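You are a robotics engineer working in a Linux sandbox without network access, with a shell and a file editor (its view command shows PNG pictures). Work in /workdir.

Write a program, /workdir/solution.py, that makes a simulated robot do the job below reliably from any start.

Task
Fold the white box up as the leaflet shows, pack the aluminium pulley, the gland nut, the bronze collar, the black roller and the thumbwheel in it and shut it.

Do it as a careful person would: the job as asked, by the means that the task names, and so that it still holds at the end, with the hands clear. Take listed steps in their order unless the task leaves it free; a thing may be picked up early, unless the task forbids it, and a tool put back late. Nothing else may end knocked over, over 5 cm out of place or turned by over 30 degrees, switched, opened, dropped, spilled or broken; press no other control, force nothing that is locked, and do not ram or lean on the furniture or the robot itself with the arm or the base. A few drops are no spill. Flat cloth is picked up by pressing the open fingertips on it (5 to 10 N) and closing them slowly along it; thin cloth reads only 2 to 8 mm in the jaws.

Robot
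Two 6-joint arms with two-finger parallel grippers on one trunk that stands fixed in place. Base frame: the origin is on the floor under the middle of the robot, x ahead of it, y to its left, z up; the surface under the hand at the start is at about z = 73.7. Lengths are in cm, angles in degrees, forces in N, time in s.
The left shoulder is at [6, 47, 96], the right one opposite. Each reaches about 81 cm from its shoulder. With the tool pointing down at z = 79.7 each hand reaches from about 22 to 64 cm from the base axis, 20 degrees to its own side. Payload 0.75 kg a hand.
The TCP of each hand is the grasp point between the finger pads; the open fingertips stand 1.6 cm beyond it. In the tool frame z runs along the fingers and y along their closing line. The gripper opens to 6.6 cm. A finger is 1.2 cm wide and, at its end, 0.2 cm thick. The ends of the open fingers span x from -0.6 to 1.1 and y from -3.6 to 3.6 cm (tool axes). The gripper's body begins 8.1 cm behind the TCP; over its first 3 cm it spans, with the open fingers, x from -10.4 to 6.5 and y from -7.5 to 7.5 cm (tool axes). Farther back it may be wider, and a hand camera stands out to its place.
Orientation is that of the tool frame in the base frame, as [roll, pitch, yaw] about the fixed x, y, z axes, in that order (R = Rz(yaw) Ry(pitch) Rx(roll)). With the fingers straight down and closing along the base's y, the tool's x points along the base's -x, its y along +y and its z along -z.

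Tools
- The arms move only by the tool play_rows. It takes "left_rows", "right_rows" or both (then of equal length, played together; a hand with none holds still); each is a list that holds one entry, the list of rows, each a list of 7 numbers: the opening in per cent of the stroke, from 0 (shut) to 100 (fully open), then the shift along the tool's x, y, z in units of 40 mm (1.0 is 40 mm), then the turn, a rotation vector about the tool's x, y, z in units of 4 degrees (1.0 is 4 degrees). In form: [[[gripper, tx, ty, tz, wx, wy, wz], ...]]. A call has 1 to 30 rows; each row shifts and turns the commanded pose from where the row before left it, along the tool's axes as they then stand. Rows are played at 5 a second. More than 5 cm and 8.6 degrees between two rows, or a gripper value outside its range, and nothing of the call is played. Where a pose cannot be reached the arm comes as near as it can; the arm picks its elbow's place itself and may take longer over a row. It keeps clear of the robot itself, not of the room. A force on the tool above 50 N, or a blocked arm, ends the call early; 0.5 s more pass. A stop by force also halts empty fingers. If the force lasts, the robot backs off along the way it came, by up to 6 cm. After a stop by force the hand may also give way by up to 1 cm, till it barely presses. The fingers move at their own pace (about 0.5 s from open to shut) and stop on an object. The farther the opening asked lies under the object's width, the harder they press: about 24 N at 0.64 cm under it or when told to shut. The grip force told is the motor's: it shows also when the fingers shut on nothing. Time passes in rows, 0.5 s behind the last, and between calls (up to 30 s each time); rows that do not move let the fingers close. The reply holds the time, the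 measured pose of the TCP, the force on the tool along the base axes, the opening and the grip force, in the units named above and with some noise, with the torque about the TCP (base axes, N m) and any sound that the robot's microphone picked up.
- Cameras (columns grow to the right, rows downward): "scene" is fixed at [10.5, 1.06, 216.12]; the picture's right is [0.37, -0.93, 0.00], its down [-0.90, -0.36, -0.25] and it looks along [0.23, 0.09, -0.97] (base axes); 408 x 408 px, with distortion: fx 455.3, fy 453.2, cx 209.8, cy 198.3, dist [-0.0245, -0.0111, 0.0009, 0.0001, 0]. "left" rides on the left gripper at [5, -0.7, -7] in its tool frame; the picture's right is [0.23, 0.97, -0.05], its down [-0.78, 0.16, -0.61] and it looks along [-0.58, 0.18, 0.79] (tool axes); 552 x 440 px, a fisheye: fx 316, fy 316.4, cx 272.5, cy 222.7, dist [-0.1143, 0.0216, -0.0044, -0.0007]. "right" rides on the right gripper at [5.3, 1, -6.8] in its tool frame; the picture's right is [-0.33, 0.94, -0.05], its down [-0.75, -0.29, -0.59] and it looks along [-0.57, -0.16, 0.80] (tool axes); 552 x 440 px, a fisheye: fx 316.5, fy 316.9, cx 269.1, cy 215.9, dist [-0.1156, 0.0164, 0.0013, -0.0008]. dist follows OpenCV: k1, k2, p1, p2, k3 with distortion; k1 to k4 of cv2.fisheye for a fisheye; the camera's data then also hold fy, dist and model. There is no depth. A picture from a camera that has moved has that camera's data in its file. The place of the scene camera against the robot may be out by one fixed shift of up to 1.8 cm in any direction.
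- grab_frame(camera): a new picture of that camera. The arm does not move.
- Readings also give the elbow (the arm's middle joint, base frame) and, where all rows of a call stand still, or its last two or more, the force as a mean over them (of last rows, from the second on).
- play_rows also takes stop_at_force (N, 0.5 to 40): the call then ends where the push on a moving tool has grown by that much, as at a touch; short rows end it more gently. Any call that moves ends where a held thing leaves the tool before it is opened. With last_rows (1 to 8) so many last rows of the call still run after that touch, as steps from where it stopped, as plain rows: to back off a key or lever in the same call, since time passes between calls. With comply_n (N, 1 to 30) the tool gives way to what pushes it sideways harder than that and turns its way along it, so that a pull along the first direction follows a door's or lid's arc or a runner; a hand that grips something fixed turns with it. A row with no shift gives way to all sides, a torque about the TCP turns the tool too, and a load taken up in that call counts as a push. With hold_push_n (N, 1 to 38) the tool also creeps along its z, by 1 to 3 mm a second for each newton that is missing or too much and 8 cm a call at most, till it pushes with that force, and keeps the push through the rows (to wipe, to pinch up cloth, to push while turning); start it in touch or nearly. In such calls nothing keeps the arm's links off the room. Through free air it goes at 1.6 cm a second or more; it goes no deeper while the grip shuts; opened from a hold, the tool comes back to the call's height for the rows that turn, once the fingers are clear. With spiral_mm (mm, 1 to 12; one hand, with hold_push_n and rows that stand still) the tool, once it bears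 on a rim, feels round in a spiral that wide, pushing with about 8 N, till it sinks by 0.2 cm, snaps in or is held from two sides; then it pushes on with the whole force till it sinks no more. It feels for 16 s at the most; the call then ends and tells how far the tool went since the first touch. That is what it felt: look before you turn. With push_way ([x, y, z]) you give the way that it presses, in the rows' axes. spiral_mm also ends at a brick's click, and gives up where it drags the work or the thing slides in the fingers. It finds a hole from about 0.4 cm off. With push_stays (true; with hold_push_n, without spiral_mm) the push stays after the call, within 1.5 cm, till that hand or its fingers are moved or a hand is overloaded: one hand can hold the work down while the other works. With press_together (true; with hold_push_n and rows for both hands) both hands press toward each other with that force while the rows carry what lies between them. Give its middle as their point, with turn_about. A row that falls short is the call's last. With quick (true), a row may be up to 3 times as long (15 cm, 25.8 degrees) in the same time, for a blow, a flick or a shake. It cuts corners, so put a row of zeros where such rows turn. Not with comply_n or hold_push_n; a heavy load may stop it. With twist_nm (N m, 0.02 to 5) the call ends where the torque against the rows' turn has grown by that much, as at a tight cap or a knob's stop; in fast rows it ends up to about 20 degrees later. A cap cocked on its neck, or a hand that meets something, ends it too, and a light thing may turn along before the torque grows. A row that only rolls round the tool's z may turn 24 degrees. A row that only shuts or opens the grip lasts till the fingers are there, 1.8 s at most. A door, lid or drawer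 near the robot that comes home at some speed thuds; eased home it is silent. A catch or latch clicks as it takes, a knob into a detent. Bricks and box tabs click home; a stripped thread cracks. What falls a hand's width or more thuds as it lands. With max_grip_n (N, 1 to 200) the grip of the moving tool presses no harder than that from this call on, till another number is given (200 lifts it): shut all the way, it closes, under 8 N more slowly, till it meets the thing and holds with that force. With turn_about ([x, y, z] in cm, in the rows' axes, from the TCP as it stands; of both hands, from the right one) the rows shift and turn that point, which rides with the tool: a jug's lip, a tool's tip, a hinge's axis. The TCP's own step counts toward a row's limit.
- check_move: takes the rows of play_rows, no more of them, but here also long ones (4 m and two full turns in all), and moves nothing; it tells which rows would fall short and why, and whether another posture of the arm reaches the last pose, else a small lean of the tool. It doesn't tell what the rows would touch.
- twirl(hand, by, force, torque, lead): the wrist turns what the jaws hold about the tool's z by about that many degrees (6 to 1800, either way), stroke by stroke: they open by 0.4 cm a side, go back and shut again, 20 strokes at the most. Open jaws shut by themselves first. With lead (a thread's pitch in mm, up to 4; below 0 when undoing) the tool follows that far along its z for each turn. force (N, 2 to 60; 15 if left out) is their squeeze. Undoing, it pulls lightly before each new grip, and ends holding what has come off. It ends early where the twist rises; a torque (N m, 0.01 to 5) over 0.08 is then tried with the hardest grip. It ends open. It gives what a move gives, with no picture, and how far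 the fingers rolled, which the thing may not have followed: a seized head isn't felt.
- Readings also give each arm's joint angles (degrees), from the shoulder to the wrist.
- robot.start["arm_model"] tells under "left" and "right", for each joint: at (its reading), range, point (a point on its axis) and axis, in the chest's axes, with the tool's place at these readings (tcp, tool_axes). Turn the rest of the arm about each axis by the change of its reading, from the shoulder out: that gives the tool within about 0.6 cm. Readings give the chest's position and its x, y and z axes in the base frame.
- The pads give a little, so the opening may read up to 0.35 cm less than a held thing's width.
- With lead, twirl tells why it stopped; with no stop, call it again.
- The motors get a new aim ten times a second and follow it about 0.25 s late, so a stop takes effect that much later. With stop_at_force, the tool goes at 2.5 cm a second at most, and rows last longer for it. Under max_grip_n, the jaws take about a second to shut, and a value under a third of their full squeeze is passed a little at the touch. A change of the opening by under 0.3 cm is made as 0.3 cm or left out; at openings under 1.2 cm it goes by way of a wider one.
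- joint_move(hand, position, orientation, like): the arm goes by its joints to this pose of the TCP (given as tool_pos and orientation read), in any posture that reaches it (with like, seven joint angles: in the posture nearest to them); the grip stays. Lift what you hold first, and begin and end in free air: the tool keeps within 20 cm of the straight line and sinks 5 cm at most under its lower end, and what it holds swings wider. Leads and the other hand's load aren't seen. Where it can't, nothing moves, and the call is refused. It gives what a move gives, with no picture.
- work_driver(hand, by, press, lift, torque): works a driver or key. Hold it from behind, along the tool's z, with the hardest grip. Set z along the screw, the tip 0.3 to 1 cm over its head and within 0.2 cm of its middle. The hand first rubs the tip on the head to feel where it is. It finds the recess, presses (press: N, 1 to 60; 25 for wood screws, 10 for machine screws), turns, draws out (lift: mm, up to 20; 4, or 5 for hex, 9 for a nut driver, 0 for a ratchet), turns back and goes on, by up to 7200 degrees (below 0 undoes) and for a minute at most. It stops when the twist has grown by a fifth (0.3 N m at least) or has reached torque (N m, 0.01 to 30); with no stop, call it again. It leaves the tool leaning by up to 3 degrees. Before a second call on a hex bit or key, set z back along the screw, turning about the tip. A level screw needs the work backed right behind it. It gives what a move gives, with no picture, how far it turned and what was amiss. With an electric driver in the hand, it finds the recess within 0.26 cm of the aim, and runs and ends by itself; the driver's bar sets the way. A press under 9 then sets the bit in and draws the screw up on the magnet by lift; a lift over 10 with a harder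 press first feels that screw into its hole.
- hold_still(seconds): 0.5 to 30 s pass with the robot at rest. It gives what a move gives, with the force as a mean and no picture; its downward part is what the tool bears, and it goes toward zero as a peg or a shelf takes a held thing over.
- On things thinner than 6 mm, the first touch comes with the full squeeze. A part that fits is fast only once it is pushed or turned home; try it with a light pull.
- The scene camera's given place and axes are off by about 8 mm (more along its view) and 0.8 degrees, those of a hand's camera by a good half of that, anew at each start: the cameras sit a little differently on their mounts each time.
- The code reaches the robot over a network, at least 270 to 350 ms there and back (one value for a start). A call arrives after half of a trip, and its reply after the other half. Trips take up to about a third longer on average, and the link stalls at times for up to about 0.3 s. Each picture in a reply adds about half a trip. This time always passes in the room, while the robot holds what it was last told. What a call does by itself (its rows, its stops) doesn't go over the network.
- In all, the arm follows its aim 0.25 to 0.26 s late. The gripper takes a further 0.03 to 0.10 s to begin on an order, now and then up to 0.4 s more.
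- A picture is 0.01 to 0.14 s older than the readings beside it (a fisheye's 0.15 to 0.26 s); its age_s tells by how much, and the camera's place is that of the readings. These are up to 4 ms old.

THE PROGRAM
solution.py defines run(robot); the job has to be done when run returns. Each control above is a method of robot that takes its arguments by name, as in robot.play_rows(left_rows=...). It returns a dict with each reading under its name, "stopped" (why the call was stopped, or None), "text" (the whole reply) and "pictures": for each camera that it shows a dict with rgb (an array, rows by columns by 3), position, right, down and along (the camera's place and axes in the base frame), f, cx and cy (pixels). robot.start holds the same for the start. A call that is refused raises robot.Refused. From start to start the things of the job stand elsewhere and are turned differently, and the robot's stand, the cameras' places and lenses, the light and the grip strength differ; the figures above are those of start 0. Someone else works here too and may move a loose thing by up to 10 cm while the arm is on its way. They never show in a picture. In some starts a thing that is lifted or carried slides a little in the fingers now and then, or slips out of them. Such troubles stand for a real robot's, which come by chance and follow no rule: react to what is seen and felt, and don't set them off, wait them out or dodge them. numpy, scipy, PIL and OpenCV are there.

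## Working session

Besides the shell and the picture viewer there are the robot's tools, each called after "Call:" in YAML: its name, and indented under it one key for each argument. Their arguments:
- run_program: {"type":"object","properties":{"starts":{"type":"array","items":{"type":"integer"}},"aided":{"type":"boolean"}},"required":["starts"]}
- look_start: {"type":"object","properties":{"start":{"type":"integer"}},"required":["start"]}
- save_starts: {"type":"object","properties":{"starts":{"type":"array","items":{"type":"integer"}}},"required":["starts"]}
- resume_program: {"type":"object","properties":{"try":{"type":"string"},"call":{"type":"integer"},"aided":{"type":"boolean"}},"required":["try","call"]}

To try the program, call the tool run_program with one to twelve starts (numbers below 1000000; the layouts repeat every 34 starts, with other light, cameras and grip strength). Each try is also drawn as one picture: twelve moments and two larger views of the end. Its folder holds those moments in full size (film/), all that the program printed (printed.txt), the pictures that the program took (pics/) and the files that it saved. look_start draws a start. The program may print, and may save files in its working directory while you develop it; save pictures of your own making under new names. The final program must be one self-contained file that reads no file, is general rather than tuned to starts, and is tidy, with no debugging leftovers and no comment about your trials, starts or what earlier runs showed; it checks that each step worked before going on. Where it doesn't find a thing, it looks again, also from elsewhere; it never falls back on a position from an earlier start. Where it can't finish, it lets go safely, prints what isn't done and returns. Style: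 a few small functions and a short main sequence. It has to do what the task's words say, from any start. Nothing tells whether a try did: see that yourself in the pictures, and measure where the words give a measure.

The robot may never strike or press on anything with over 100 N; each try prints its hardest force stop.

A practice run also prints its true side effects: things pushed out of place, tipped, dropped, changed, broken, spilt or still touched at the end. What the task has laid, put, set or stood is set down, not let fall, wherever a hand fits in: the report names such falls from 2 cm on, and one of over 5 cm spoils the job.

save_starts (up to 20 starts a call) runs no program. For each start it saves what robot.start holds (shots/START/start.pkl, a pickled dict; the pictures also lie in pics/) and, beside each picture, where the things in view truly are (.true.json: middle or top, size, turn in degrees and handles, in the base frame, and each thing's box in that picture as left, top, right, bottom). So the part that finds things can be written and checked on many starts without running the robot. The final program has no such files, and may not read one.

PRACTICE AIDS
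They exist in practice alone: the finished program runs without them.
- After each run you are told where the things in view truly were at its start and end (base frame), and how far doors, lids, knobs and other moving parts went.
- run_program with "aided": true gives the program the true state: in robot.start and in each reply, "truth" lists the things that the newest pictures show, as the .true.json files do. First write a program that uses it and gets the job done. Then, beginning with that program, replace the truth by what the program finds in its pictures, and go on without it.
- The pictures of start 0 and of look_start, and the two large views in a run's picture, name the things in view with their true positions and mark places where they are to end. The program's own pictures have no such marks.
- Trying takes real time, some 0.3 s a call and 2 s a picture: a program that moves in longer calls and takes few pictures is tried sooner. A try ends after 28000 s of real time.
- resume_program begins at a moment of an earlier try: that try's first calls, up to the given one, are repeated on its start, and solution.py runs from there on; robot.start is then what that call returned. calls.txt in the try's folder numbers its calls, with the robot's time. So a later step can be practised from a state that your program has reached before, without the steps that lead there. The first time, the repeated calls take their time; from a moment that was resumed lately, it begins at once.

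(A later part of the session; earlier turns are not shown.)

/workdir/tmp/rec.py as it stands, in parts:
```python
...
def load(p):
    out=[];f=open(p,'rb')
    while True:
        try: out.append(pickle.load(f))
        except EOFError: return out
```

```bash
cd /workdir && cat tmp/t5.py; echo -------; cat tmp/t6.py | head -50; echo ------; cat dev/e2.py | head -40
```

```text
from t2 import *
import os
from scipy.sparse import lil_matrix
# model: x+ corner, x- corner, y0, z0, thick, A(dx,dy), C(dx,dy)
M0=np.array([0.72,-0.25,0,1.6,0.12,0.3,0.42,-0.35,0.08])
def fpts(M,w):
    P=[];T=[]
    a=np.array([M[0],M[2],M[3]]);b=np.array([M[1],M[2],M[3]]);dA=np.array([M[5],M[6],-1]);dC=np.array([M[7],M[8],-1])
    for t in np.linspace(0.15,2.6,16): P.append(a+[0,M[4],0]+dA*t);T.append(-dA)
    for t in np.linspace(0.15,0.85,8): P.append(a+(b-a)*t);T.append(b-a)
    for t in np.linspace(0.2,4.5,22): P.append(b+dC*t);T.append(dC)
    P=np.array(P)+[0,w/2,0];T=np.array(T)
    return np.r_[P,P*[1,-1,1]],np.r_[T,-T*[1,-1,1]]
def place(c,x): c.p=c.p0+x[:3]; c.R=Rot.from_rotvec(np.radians(x[3:])).as_matrix()@c.R0
def match(c,M,reach):
    P,T=fpts(M,c.w); uv=c.project(P); t=c.project(P+T*.02)-uv; t/=np.linalg.norm(t,axis=1)[:,None]; n=np.c_[-t[:,1],t[:,0]]
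    s=np.arange(-reach-4,reach+4.1,.5); S=(uv[:,None]+n[:,None]*s[None,:,None]).astype(np.float32)
    B=cv2.remap(c.g,S[...,0],S[...,1],cv2.INTER_LINEAR); g=B[:,9:-7]-B[:,7:-9]; sc=g/(B[:,2:-14]+15)*(B[:,2:-14]<85)
    j=sc.argmax(1);i=np.arange(len(j));jj=np.clip(j,1,g.shape[1]-2);a,b,cc=g[i,jj-1],g[i,jj],g[i,jj+1]
    off=s[8:-8][jj]+np.clip(.25*(a-cc)/np.minimum(a-2*b+cc,-1e-6),-.5,.5)
    return (sc[i,j]>0.15)&(j==jj),uv+n*off[:,None],n
G=[]
def mk(r,h,pic):
    p,R=pose(r,h);c=Cam(pic);c.p0=R.T@(c.p-p);c.R0=R.T@c.R;c.w=r[h+'_width'];c.g=cv2.GaussianBlur(c.rgb.astype(np.float32).max(2),(0,0),.7);return c
for s in (0,2,10):
    for h in SIGN:
        g=[]
        for w in (6.59,3.3): g+=[mk(o[2],h,o[4]) for o in out if o[0]==s and o[1]==h and abs(o[2][h+'_width']-w)<0.5][:3]
        G.append(g)
for s in sorted(map(int,os.listdir('shots'))):
    st=pickle.load(open(f'shots/{s}/start.pkl','rb'))
    for h in SIGN:
        if s not in(0,2,10): G.append([mk(st,h,st['pictures'][h])])
print('given mounts',np.mean([g[0].p0 for g in G[::2]],0),np.std([g[0].p0 for g in G[::2]],0),np.mean([g[0].p0 for g in G[1::2]],0),np.std([g[0].R0[:,2] for g in G[1::2]],0),np.std([g[0].f for g in G],0))
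M=M0.copy();X=np.zeros((len(G),6))
for it,reach in enumerate((25,20,12,8,4,2)):
    D=[]
    for g,x in zip(G,X):
        for c in g: place(c,x)
        D.append([match(c,M,reach) for c in g])
    def res(k,v):
        r=[]
        for c,(good,m,n) in zip(G[k],D[k]):
            place(c,v[9:]); r.append(np.sum((c.project(fpts(v[:9],c.w)[0])-m)*n,1)[good])
        return np.concatenate(r)
    for _ in range(4):
        n=9+6*len(G);H=np.zeros((n,n));gr=np.zeros(n);allr=[]
        for k in range(len(G)):
            v=np.r_[M,X[k]];r=res(k,v);J=np.array([(res(k,v+e*1e-4)-r)/1e-4 for e in np.eye(15)]).T;cs=reach/5;w=1/(cs**2+r**2);ix=np.r_[0:9,9+6*k:15+6*k]
            H[np.ix_(ix,ix)]+=J.T@(J*w[:,None]);gr[ix]+=J.T@(w*r);allr.append(r)
        pw=np.r_[[1/.3**2]*9,np.tile([1/.25**2]*3+[1/.3**2]*3,len(G))]; d=-np.linalg.solve(H+np.diag(pw),gr+pw*np.r_[M-M0,X.ravel()]); M+=d[:9];X+=d[9:].reshape(-1,6)
    print(M.round(3).tolist(),np.median(np.abs(np.concatenate(allr))))
print(X[:6],X.std(0),np.abs(X).max(0))
pickle.dump((M,X[:6]),open('tmp/mount.pkl','wb'))
-------
from t2 import *
M,XM=pickle.load(open('tmp/mount.pkl','rb'));k=0
for s in (0,2,10):
  box=pickle.load(open(f'runs/005_start{s}/log.pkl','rb'))[0]; c=np.array(box['centre'])
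  for h in SIGN:
    D=[];xm=XM[k];k+=1
    for o in out:
        if o[0]==s and o[1]==h and o[7]>0.75*o[8] and o[7]>80 and o[9][:3].max()<0.15:
            p,R=pose(o[2],h); cam=Cam(o[4]); cp=R.T@(cam.p-p)+xm[:3]; cR=Rot.from_rotvec(np.radians(xm[3:])).as_matrix()@R.T@cam.R
            Rt=o[6]@cR.T; D.append((joints(o[2],h),o[5]-Rt@cp,Rt,p))
    def res(x,raw=False):
        r=[]
        for q,tp,tR,pm in D:
            p,R=fk(h,q+np.radians(x[:6])); r.append(np.r_[(tp-p-x[6:]-pm+fk(h,q)[0])/.1,np.degrees(Rot.from_matrix(tR@R.T).as_rotvec())/.3])
        return np.array(r)*([.1]*3+[.3]*3) if raw else np.r_[np.ravel(r),x[:3]/.5,x[3:6]/2,x[6:]/.3]
    x=least_squares(res,np.zeros(9)).x; print(s,h,x.round(2).tolist(),res(x,1).std(0))
------
def aim(h,p,tilt,side,roll):
    d=np.asarray(p,float)-shoulder(h); az=np.arctan2(d[1],d[0])
    return rz(az)@rx(np.radians(side))@ry(-np.radians(tilt))@DOWN@rz(np.radians(roll))
def jgo(b,h,p,R,g=None):
    g=b.g[h] if g is None else g
    q0=ik(h,*b.cmd[h]); q1=ik(h,p,R)
    n=int(max(2,np.ceil(np.abs(q1-q0).sum()/np.radians(8)*0.7)))
    while True:
        save=b.cmd[h]; rows=[]
        for i in range(1,n+1): rows+=b.rows(h,*fk(h,q0+(q1-q0)*i/n),1,g)
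        a=np.array(rows)
        if np.linalg.norm(a[:,1:4],axis=1).max()<1.2 and np.linalg.norm(a[:,4:],axis=1).max()<2.1: break
        b.cmd[h]=save; n+=2
    rows+=[[g,0,0,0,0,0,0]]*2
    for k in range(0,len(rows),30): b.last=b.r.play_rows(**{h+'_rows':[rows[k:k+30]]})
    pm,Rm=pose(b.last,h)
    print(h,'t',b.last['time_s'],'cmd',p,'err',pm-p,np.degrees(Rot.from_matrix(Rm@R.T).as_rotvec()),'F',b.last[h+'_ft_force'],b.last['stopped'])
def run(robot):
    b=Bot(robot); log=[]
    box=[t for t in robot.start['truth'] if t['name']=='white box'][0]; c=np.array(box['centre'])
    park={h:(np.array([32,-42*SIGN[h],104.]),DOWN) for h in SIGN}
    for h in SIGN:
        r=robot.joint_move(hand=h,position=list(park[h][0]),orientation=[180,0,180]); b.cmd[h]=park[h]
        print(pose(r,h)[0],r[h+'_orientation'])
    log.append(('scene',None,None,robot.grab_frame(camera='scene')['pictures']['scene']))
    rng=np.random.default_rng(1)
    for h in SIGN:
        k=0
        while k<18:
            p=c+[rng.uniform(-10,8),rng.uniform(-10,14),rng.uniform(9,22)]
            R=aim(h,p,rng.uniform(0,60),rng.uniform(-30,30),rng.uniform(-130,130))
            q=ik(h,p,R)
            if q is None or abs(q[5])>2.9 or q[4]<0.3 or abs(q[3])>1.5 or q[2]<0.5: continue
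            al=R@[-0.58,0,0.8]; o=p+R@[5,0,-7]
            if al[2]>-0.5: continue
            g=o+al*(c[2]-o[2])/al[2]
            if np.linalg.norm(g-c)>14: continue
            q0=ik(h,*b.cmd[h])
            if min(fk(h,q0+(q-q0)*t)[0][2] for t in np.linspace(0,1,10))<c[2]+6: continue
            jgo(b,h,p,R,[100,100,0,50][k%4]); k+=1
```

```bash
cd /workdir && python - <<'E'
import cv2,numpy as np,pickle
ims=[]
for s in range(0,35):
    st=pickle.load(open(f'shots/{s}/start.pkl','rb')); im=cv2.resize(st['pictures']['scene']['rgb'],(220,220),interpolation=cv2.INTER_AREA).copy(); cv2.putText(im,str(s),(3,212),0,0.5,(255,255,0),1); ims.append(im)
cv2.imwrite('tmp/a.png',np.vstack([np.hstack(ims[i:i+7]) for i in range(0,35,7)])[...,::-1])
E
```

```text
(no output)
```

View /workdir/tmp/a.png

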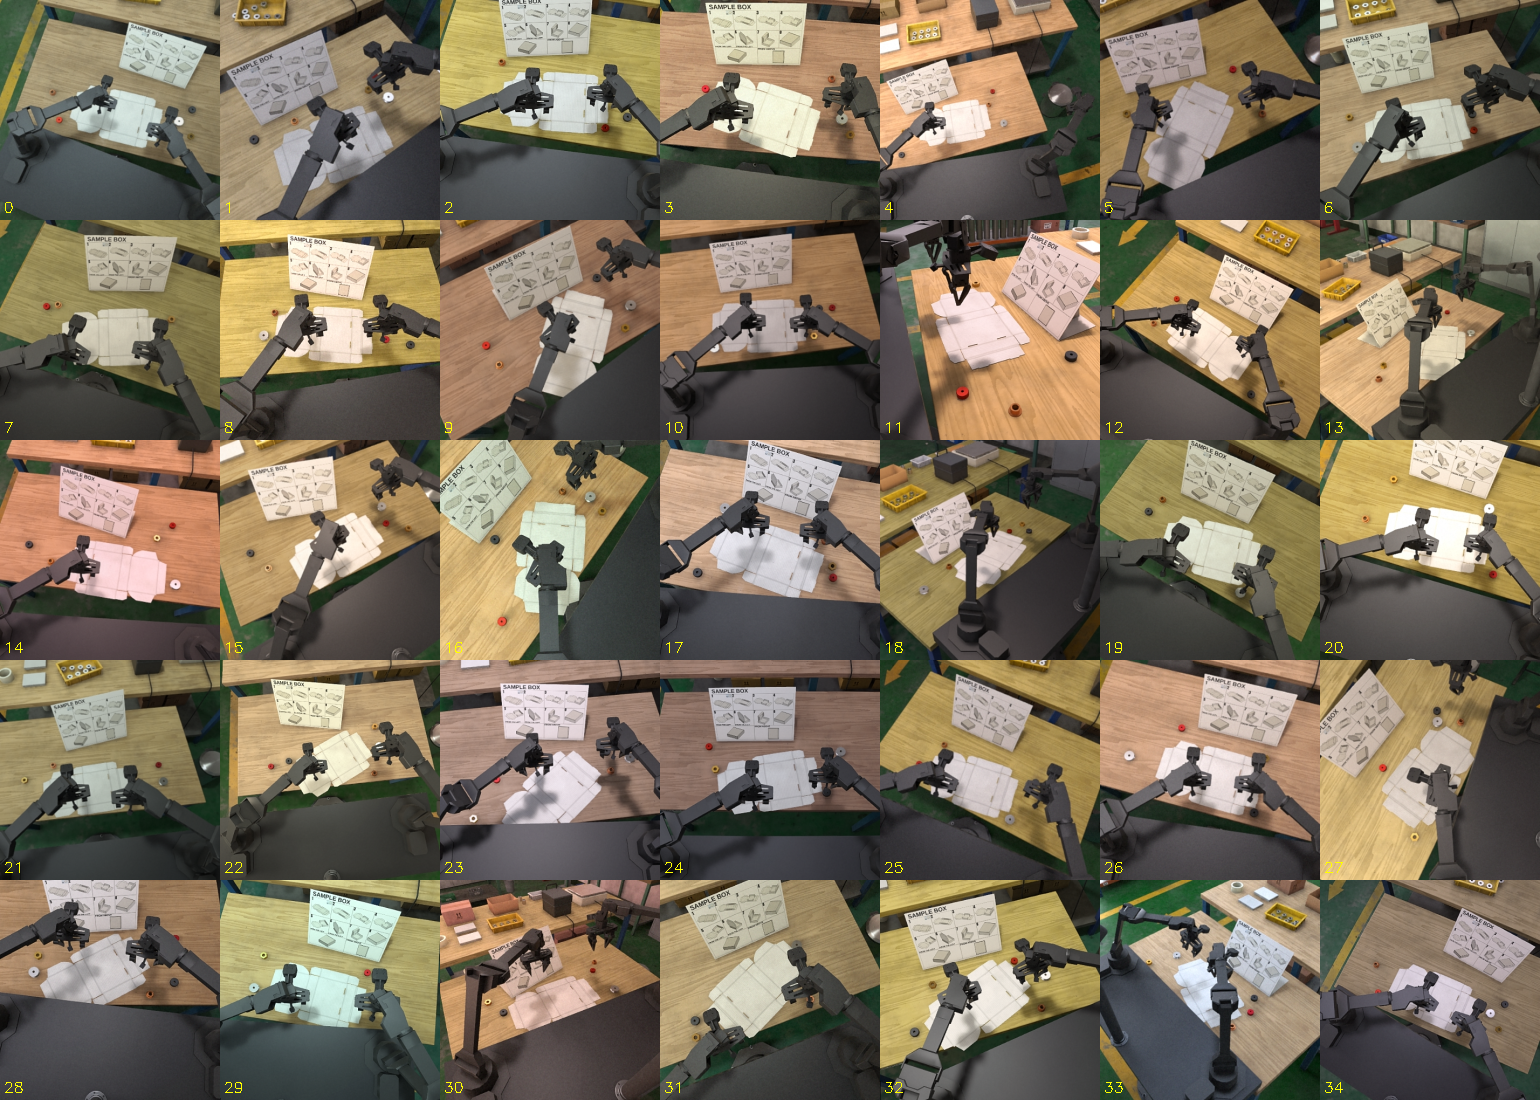

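```bash
cd /workdir && ls && wc -l dev/*.py && cat mk.sh && cat dev/arm.py
```

```text
dev
dev_ok040
last.sh
mk.sh
pics
rec.py
runs
shots
show.sh
solution.py
start0
tmp
  214 dev/arm.py
   26 dev/base0.py
   62 dev/box.py
   21 dev/cam.py
   41 dev/devlog.py
   27 dev/dry.py
   16 dev/e1.py
   28 dev/e10.py
   26 dev/e11.py
   12 dev/e12.py
   20 dev/e13.py
   19 dev/e14.py
   18 dev/e15.py
    4 dev/e16.py
    3 dev/e17.py
    7 dev/e18.py
   10 dev/e19.py
   43 dev/e2.py
   12 dev/e20.py
    4 dev/e21.py
   15 dev/e22.py
   17 dev/e2lib.py
   27 dev/e3.py
   13 dev/e4.py
   32 dev/e5.py
   24 dev/e6.py
   47 dev/e7.py
   28 dev/e8.py
   13 dev/e9.py
   40 dev/flat.py
   22 dev/kin.py
   85 dev/lid.py
   37 dev/p0.py
   87 dev/pack.py
  295 dev/steps.py
   25 dev/x0.py
   17 dev/x1.py
 1437 total
#!/bin/bash
cd /workdir; cat dev/arm.py dev/box.py dev/devlog.py dev/x0.py "$@" > solution.py && rm -f tmp/log.txt tmp/rec.pkl && python dev/dry.py
import copy

import cv2
import numpy as np
from scipy.optimize import least_squares
from scipy.spatial.transform import Rotation as Rot

X, Y, Z = np.eye(3)
SIDE = {'left': 1.0, 'right': -1.0}
SHOULDER = {hand: np.array([6, 47 * s, 96]) for hand, s in SIDE.items()}
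UPPER_ARM, FOREARM, WRIST_TO_TCP = np.array([5.955, 0.0, 30.0]), 30.0, 19.97
TIP = np.array([0.27, 0.0, 1.58])
TOOL_AXES = np.array([[0, 0, 1.0], [0, 1, 0], [-1, 0, 0]])
JOINT_RANGE = np.radians([[-170, 170], [-100, 67], [20, 174], [-170, 170], [8, 122], [-171, 171]])
STIFFNESS = np.array([80.0, 350, 280, 65, 120, 20])
FRICTION = np.radians([0.25, 0.2, 0.45, 0.08, 0.15, 0.3])
LOAD_FRICTION = np.radians([0, 0.072, 0, 0, 0, 0])


def unit(v):
    return np.asarray(v, float) / np.linalg.norm(v)


def turn(axis, angle):
    """Rotation matrix about a unit axis by an angle in radians."""
    k = np.array([[0, -axis[2], axis[1]], [axis[2], 0, -axis[0]], [-axis[1], axis[0], 0]])
    return np.eye(3) + np.sin(angle) * k + (1 - np.cos(angle)) * k @ k


def rotvec(R):
    return Rot.from_matrix(R).as_rotvec()


def rotmat(v):
    return Rot.from_rotvec(v).as_matrix()


def frame(z, x):
    """Tool orientation with the fingers along z and the camera's side toward x."""
    z = unit(z)
    x = unit(x - z * np.dot(x, z))
    return np.column_stack([x, np.cross(z, x), z])


def chain(hand, q):
    """Joint axes, points on them, fingertip position and tool orientation."""
    s = -SIDE[hand]
    waist = turn(Z, s * q[0])
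    shoulder = SHOULDER[hand]
    elbow = shoulder + waist @ turn(Y, q[1]) @ UPPER_ARM
    fore = waist @ turn(Y, q[1] + q[2] - np.pi / 2) @ turn(X, s * q[3])
    wrist = elbow + fore[:, 0] * FOREARM
    R = fore @ turn(Y, q[4]) @ turn(X, s * q[5]) @ TOOL_AXES
    axes = np.array([s * Z, waist[:, 1], waist[:, 1], s * fore[:, 0], fore[:, 1], s * R[:, 2]])
    return axes, np.array([shoulder, shoulder, elbow, wrist, wrist, wrist]), wrist + R @ (WRIST_TO_TCP * Z + TIP), R


def wrist_from_shoulder(hand, tip, R):
    return tip - R @ (WRIST_TO_TCP * Z + TIP) - SHOULDER[hand]


def solve_joints(hand, tip, R):
    """Joint angles that put the fingertips at a pose, or point the stretched arm at it."""
    s, w = -SIDE[hand], wrist_from_shoulder(hand, tip, R)
    upper, bend = np.linalg.norm(UPPER_ARM), np.arctan2(UPPER_ARM[0], UPPER_ARM[2])
    d = min(np.linalg.norm(w), upper + FOREARM - 0.01)
    lift = np.arccos((upper ** 2 + d ** 2 - FOREARM ** 2) / (2 * upper * d))
    elbow = np.pi - np.arccos((upper ** 2 + FOREARM ** 2 - d ** 2) / (2 * upper * FOREARM))
    arm = [s * np.arctan2(w[1], w[0]), np.arccos(unit(w)[2]) - lift - bend, elbow + bend]
    M = (turn(Z, s * arm[0]) @ turn(Y, arm[1] + arm[2] - np.pi / 2)).T @ R @ TOOL_AXES.T
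    return np.array(arm + [s * np.arctan2(M[1, 0], -M[2, 0]), np.arccos(np.clip(M[0, 0], -1, 1)),
                           s * np.arctan2(M[0, 1], M[0, 2])])


def gravity_torque(hand, q):
    axes, points, tip, R = chain(hand, q)
    shoulder, elbow, wrist = points[1:4]
    torque = np.zeros(6)
    for joints, mass, place in ((2, 0.79, 0.31 * shoulder + 0.69 * elbow), (3, 0.73, 0.38 * elbow + 0.62 * wrist),
                                (6, 0.72, tip + R @ [-1.9, 0, -12.0])):
        torque[:joints] += np.sum(axes * np.cross(place - points, -0.0981 * mass * Z), axis=1)[:joints]
    return torque


class Arm:
    """One arm: its readings, its commanded pose and its calibration."""

    def __init__(self, hand, reading):
        self.hand, self.offset, self.shift = hand, np.zeros(6), np.zeros(3)
        self.lean, self.push, self.grip = np.zeros(6), np.zeros(3), 100.0
        self.read(reading)
        self.command = chain(hand, self.q)[2:]
        self.aim = self.q.copy()
        self.goal = self.pose()

    def read(self, reading):
        h = self.hand
        q = np.radians(np.delete(reading[h + '_joint angles'], 2))
        seen = Rot.from_euler('xyz', reading[h + '_orientation'], degrees=True).as_matrix()
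        axes, points, tip, R = chain(h, q)
        A = np.vstack([np.cross(axes, tip - points).T * 0.06, axes.T, np.eye(6)])
        b = np.r_[(reading[h + '_tool_pos'] + seen @ TIP - tip) * 0.06, rotvec(seen @ R.T), np.zeros(6)]
        self.q = q + np.linalg.lstsq(A, b, rcond=None)[0]
        self.width, self.force = reading[h + '_width'], np.array(reading[h + '_ft_force'])

    def pose(self):
        tip, R = chain(self.hand, self.q + self.offset)[2:]
        return tip + self.shift, R

    def joints_for(self, tip, R):
        q = solve_joints(self.hand, tip - self.shift, R) - self.offset
        if np.any(q < JOINT_RANGE[:, 0]) or np.any(q > JOINT_RANGE[:, 1]):
            raise Stuck(f'the {self.hand} hand cannot reach {np.round(tip, 1)}')
        return q

    def slack(self, path):
        """How much reach and joint travel is left along a path, in cm (four degrees count as one)."""
        q = np.unwrap([solve_joints(self.hand, to['tip'] - self.shift, to['R']) - self.offset for to in path], axis=0)
        q -= 2 * np.pi * np.round(q.mean(axis=0) / (2 * np.pi))
        reach = max(np.linalg.norm(wrist_from_shoulder(self.hand, to['tip'] - self.shift, to['R'])) for to in path)
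        travel = np.minimum(q.min(axis=0) - JOINT_RANGE[:, 0], JOINT_RANGE[:, 1] - q.max(axis=0))
        return np.r_[59.3 - reach, np.degrees(travel) / 4]

    def give(self, way):
        """How far the tips yield along a direction, in cm for each newton."""
        axes, points, tip, _ = chain(self.hand, self.q)
        return np.sum((np.cross(axes, tip - points) @ way) ** 2 / STIFFNESS) / 100

    def rows_to(self, tip, R, grip, push):
        """Rows that bring the true fingertips to a pose, allowing for sag, friction and a wanted push."""
        q = self.joints_for(tip, R)
        self.lean = np.clip(self.lean + (q - self.aim) / np.radians(0.06), -1, 1)
        self.aim, self.goal, self.grip, self.push = q, (tip, R), grip, push
        axes, points = chain(self.hand, q)[:2]
        weight = gravity_torque(self.hand, q)
        q = q + (np.cross(axes, tip - points) @ push / 100 - weight) / STIFFNESS
        q = q + self.lean * (FRICTION + LOAD_FRICTION * np.abs(weight))
        (p0, R0), (p1, R1) = self.command, chain(self.hand, q)[2:]
        self.command = p1, R1
        shift, spin = p1 - R1 @ TIP - p0 + R0 @ TIP, rotvec(R0.T @ R1)
        n = int(max(np.linalg.norm(shift) / 4.8, np.linalg.norm(spin) / np.radians(8.4))) + 1
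        return [[float(v) for v in (grip, *(shift @ R0 @ rotmat(spin * i / n) / n / 4), *(np.degrees(spin) / n / 4))]
                for i in range(n)]


class Stuck(Exception):
    """A step cannot be carried out."""


class Hands:
    def __init__(self, robot):
        self.robot = robot
        self.arm = {h: Arm(h, robot.start) for h in SIDE}
        self.reply = robot.start

    def take(self, reply):
        self.reply = reply
        for arm in self.arm.values():
            arm.read(reply)
        dev_reply(self, reply)

    def go(self, hand, to):
        """Swing by the joints through free air to a waypoint."""
        arm = self.arm[hand]
        aim = arm.joints_for(to['tip'], to['R'])
        q = aim - gravity_torque(hand, aim) / STIFFNESS
        tip, R = chain(hand, q)[2:]
        for _ in range(4):
            try:
                reply = self.robot.joint_move(hand=hand, position=(tip - R @ TIP).tolist(),
                                              orientation=Rot.from_matrix(R).as_euler('xyz', degrees=True).tolist(),
                                              like=np.insert(np.degrees(q), 2, 0).tolist())
                break
            except self.robot.Refused:
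                continue
        else:
            raise Stuck(f'the {hand} arm finds no way to {np.round(tip, 1)}')
        arm.lean = np.sign(aim - arm.aim)
        arm.command, arm.aim, arm.goal, arm.push = (tip, R), aim, (to['tip'], to['R']), 0 * Z
        self.take(reply)

    def park(self, hand):
        rest = np.array([30, 46 * SIDE[hand], 100.0])
        if np.any(self.arm[hand].goal[0] != rest):
            self.go(hand, dict(tip=rest, R=frame(-Z, -X)))

    def play(self, paths, step=2.5, wait=0, **options):
        """Run each hand through its waypoints (dicts of tip, R, grip, push), both hands in step."""
        rows = {h: [] for h in paths}
        for points in zip(*paths.values()):
            legs, n = {}, 1
            for h, to in zip(paths, points):
                arm = self.arm[h]
                p, R = arm.goal
                shift, spin = to.get('tip', p) - p, rotvec(R.T @ to.get('R', R))
                legs[h] = p, shift, R, spin, to.get('grip', arm.grip), arm.push, to.get('push', arm.push) - arm.push
                n = max(n, np.linalg.norm(shift) / step, np.linalg.norm(spin) / np.radians(7), np.linalg.norm(legs[h][-1]) / 4)
            for t in np.linspace(0, 1, int(np.ceil(n)) + 1)[1:]:
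                for h, (p, shift, R, spin, grip, push, more) in legs.items():
                    rows[h] += self.arm[h].rows_to(p + t * shift, R @ rotmat(t * spin), grip, push + t * more)
                for h in rows:
                    rows[h] += [[rows[h][-1][0]] + [0.0] * 6] * (max(map(len, rows.values())) - len(rows[h]))
        for h in rows:
            rows[h] += [[rows[h][-1][0]] + [0.0] * 6] * wait
        for i in range(0, max(map(len, rows.values())), 30):
            self.take(self.robot.play_rows(**{h + '_rows': [rows[h][i:i + 30]] for h in rows}, **options))
            if self.reply['stopped']:
                raise Stuck(self.reply['stopped'])

    def move(self, hand, step=2.5, wait=0, **to):
        self.play({hand: [to]}, step, wait)

    def error(self, hand):
        return self.arm[hand].pose()[0] - self.arm[hand].goal[0]
```

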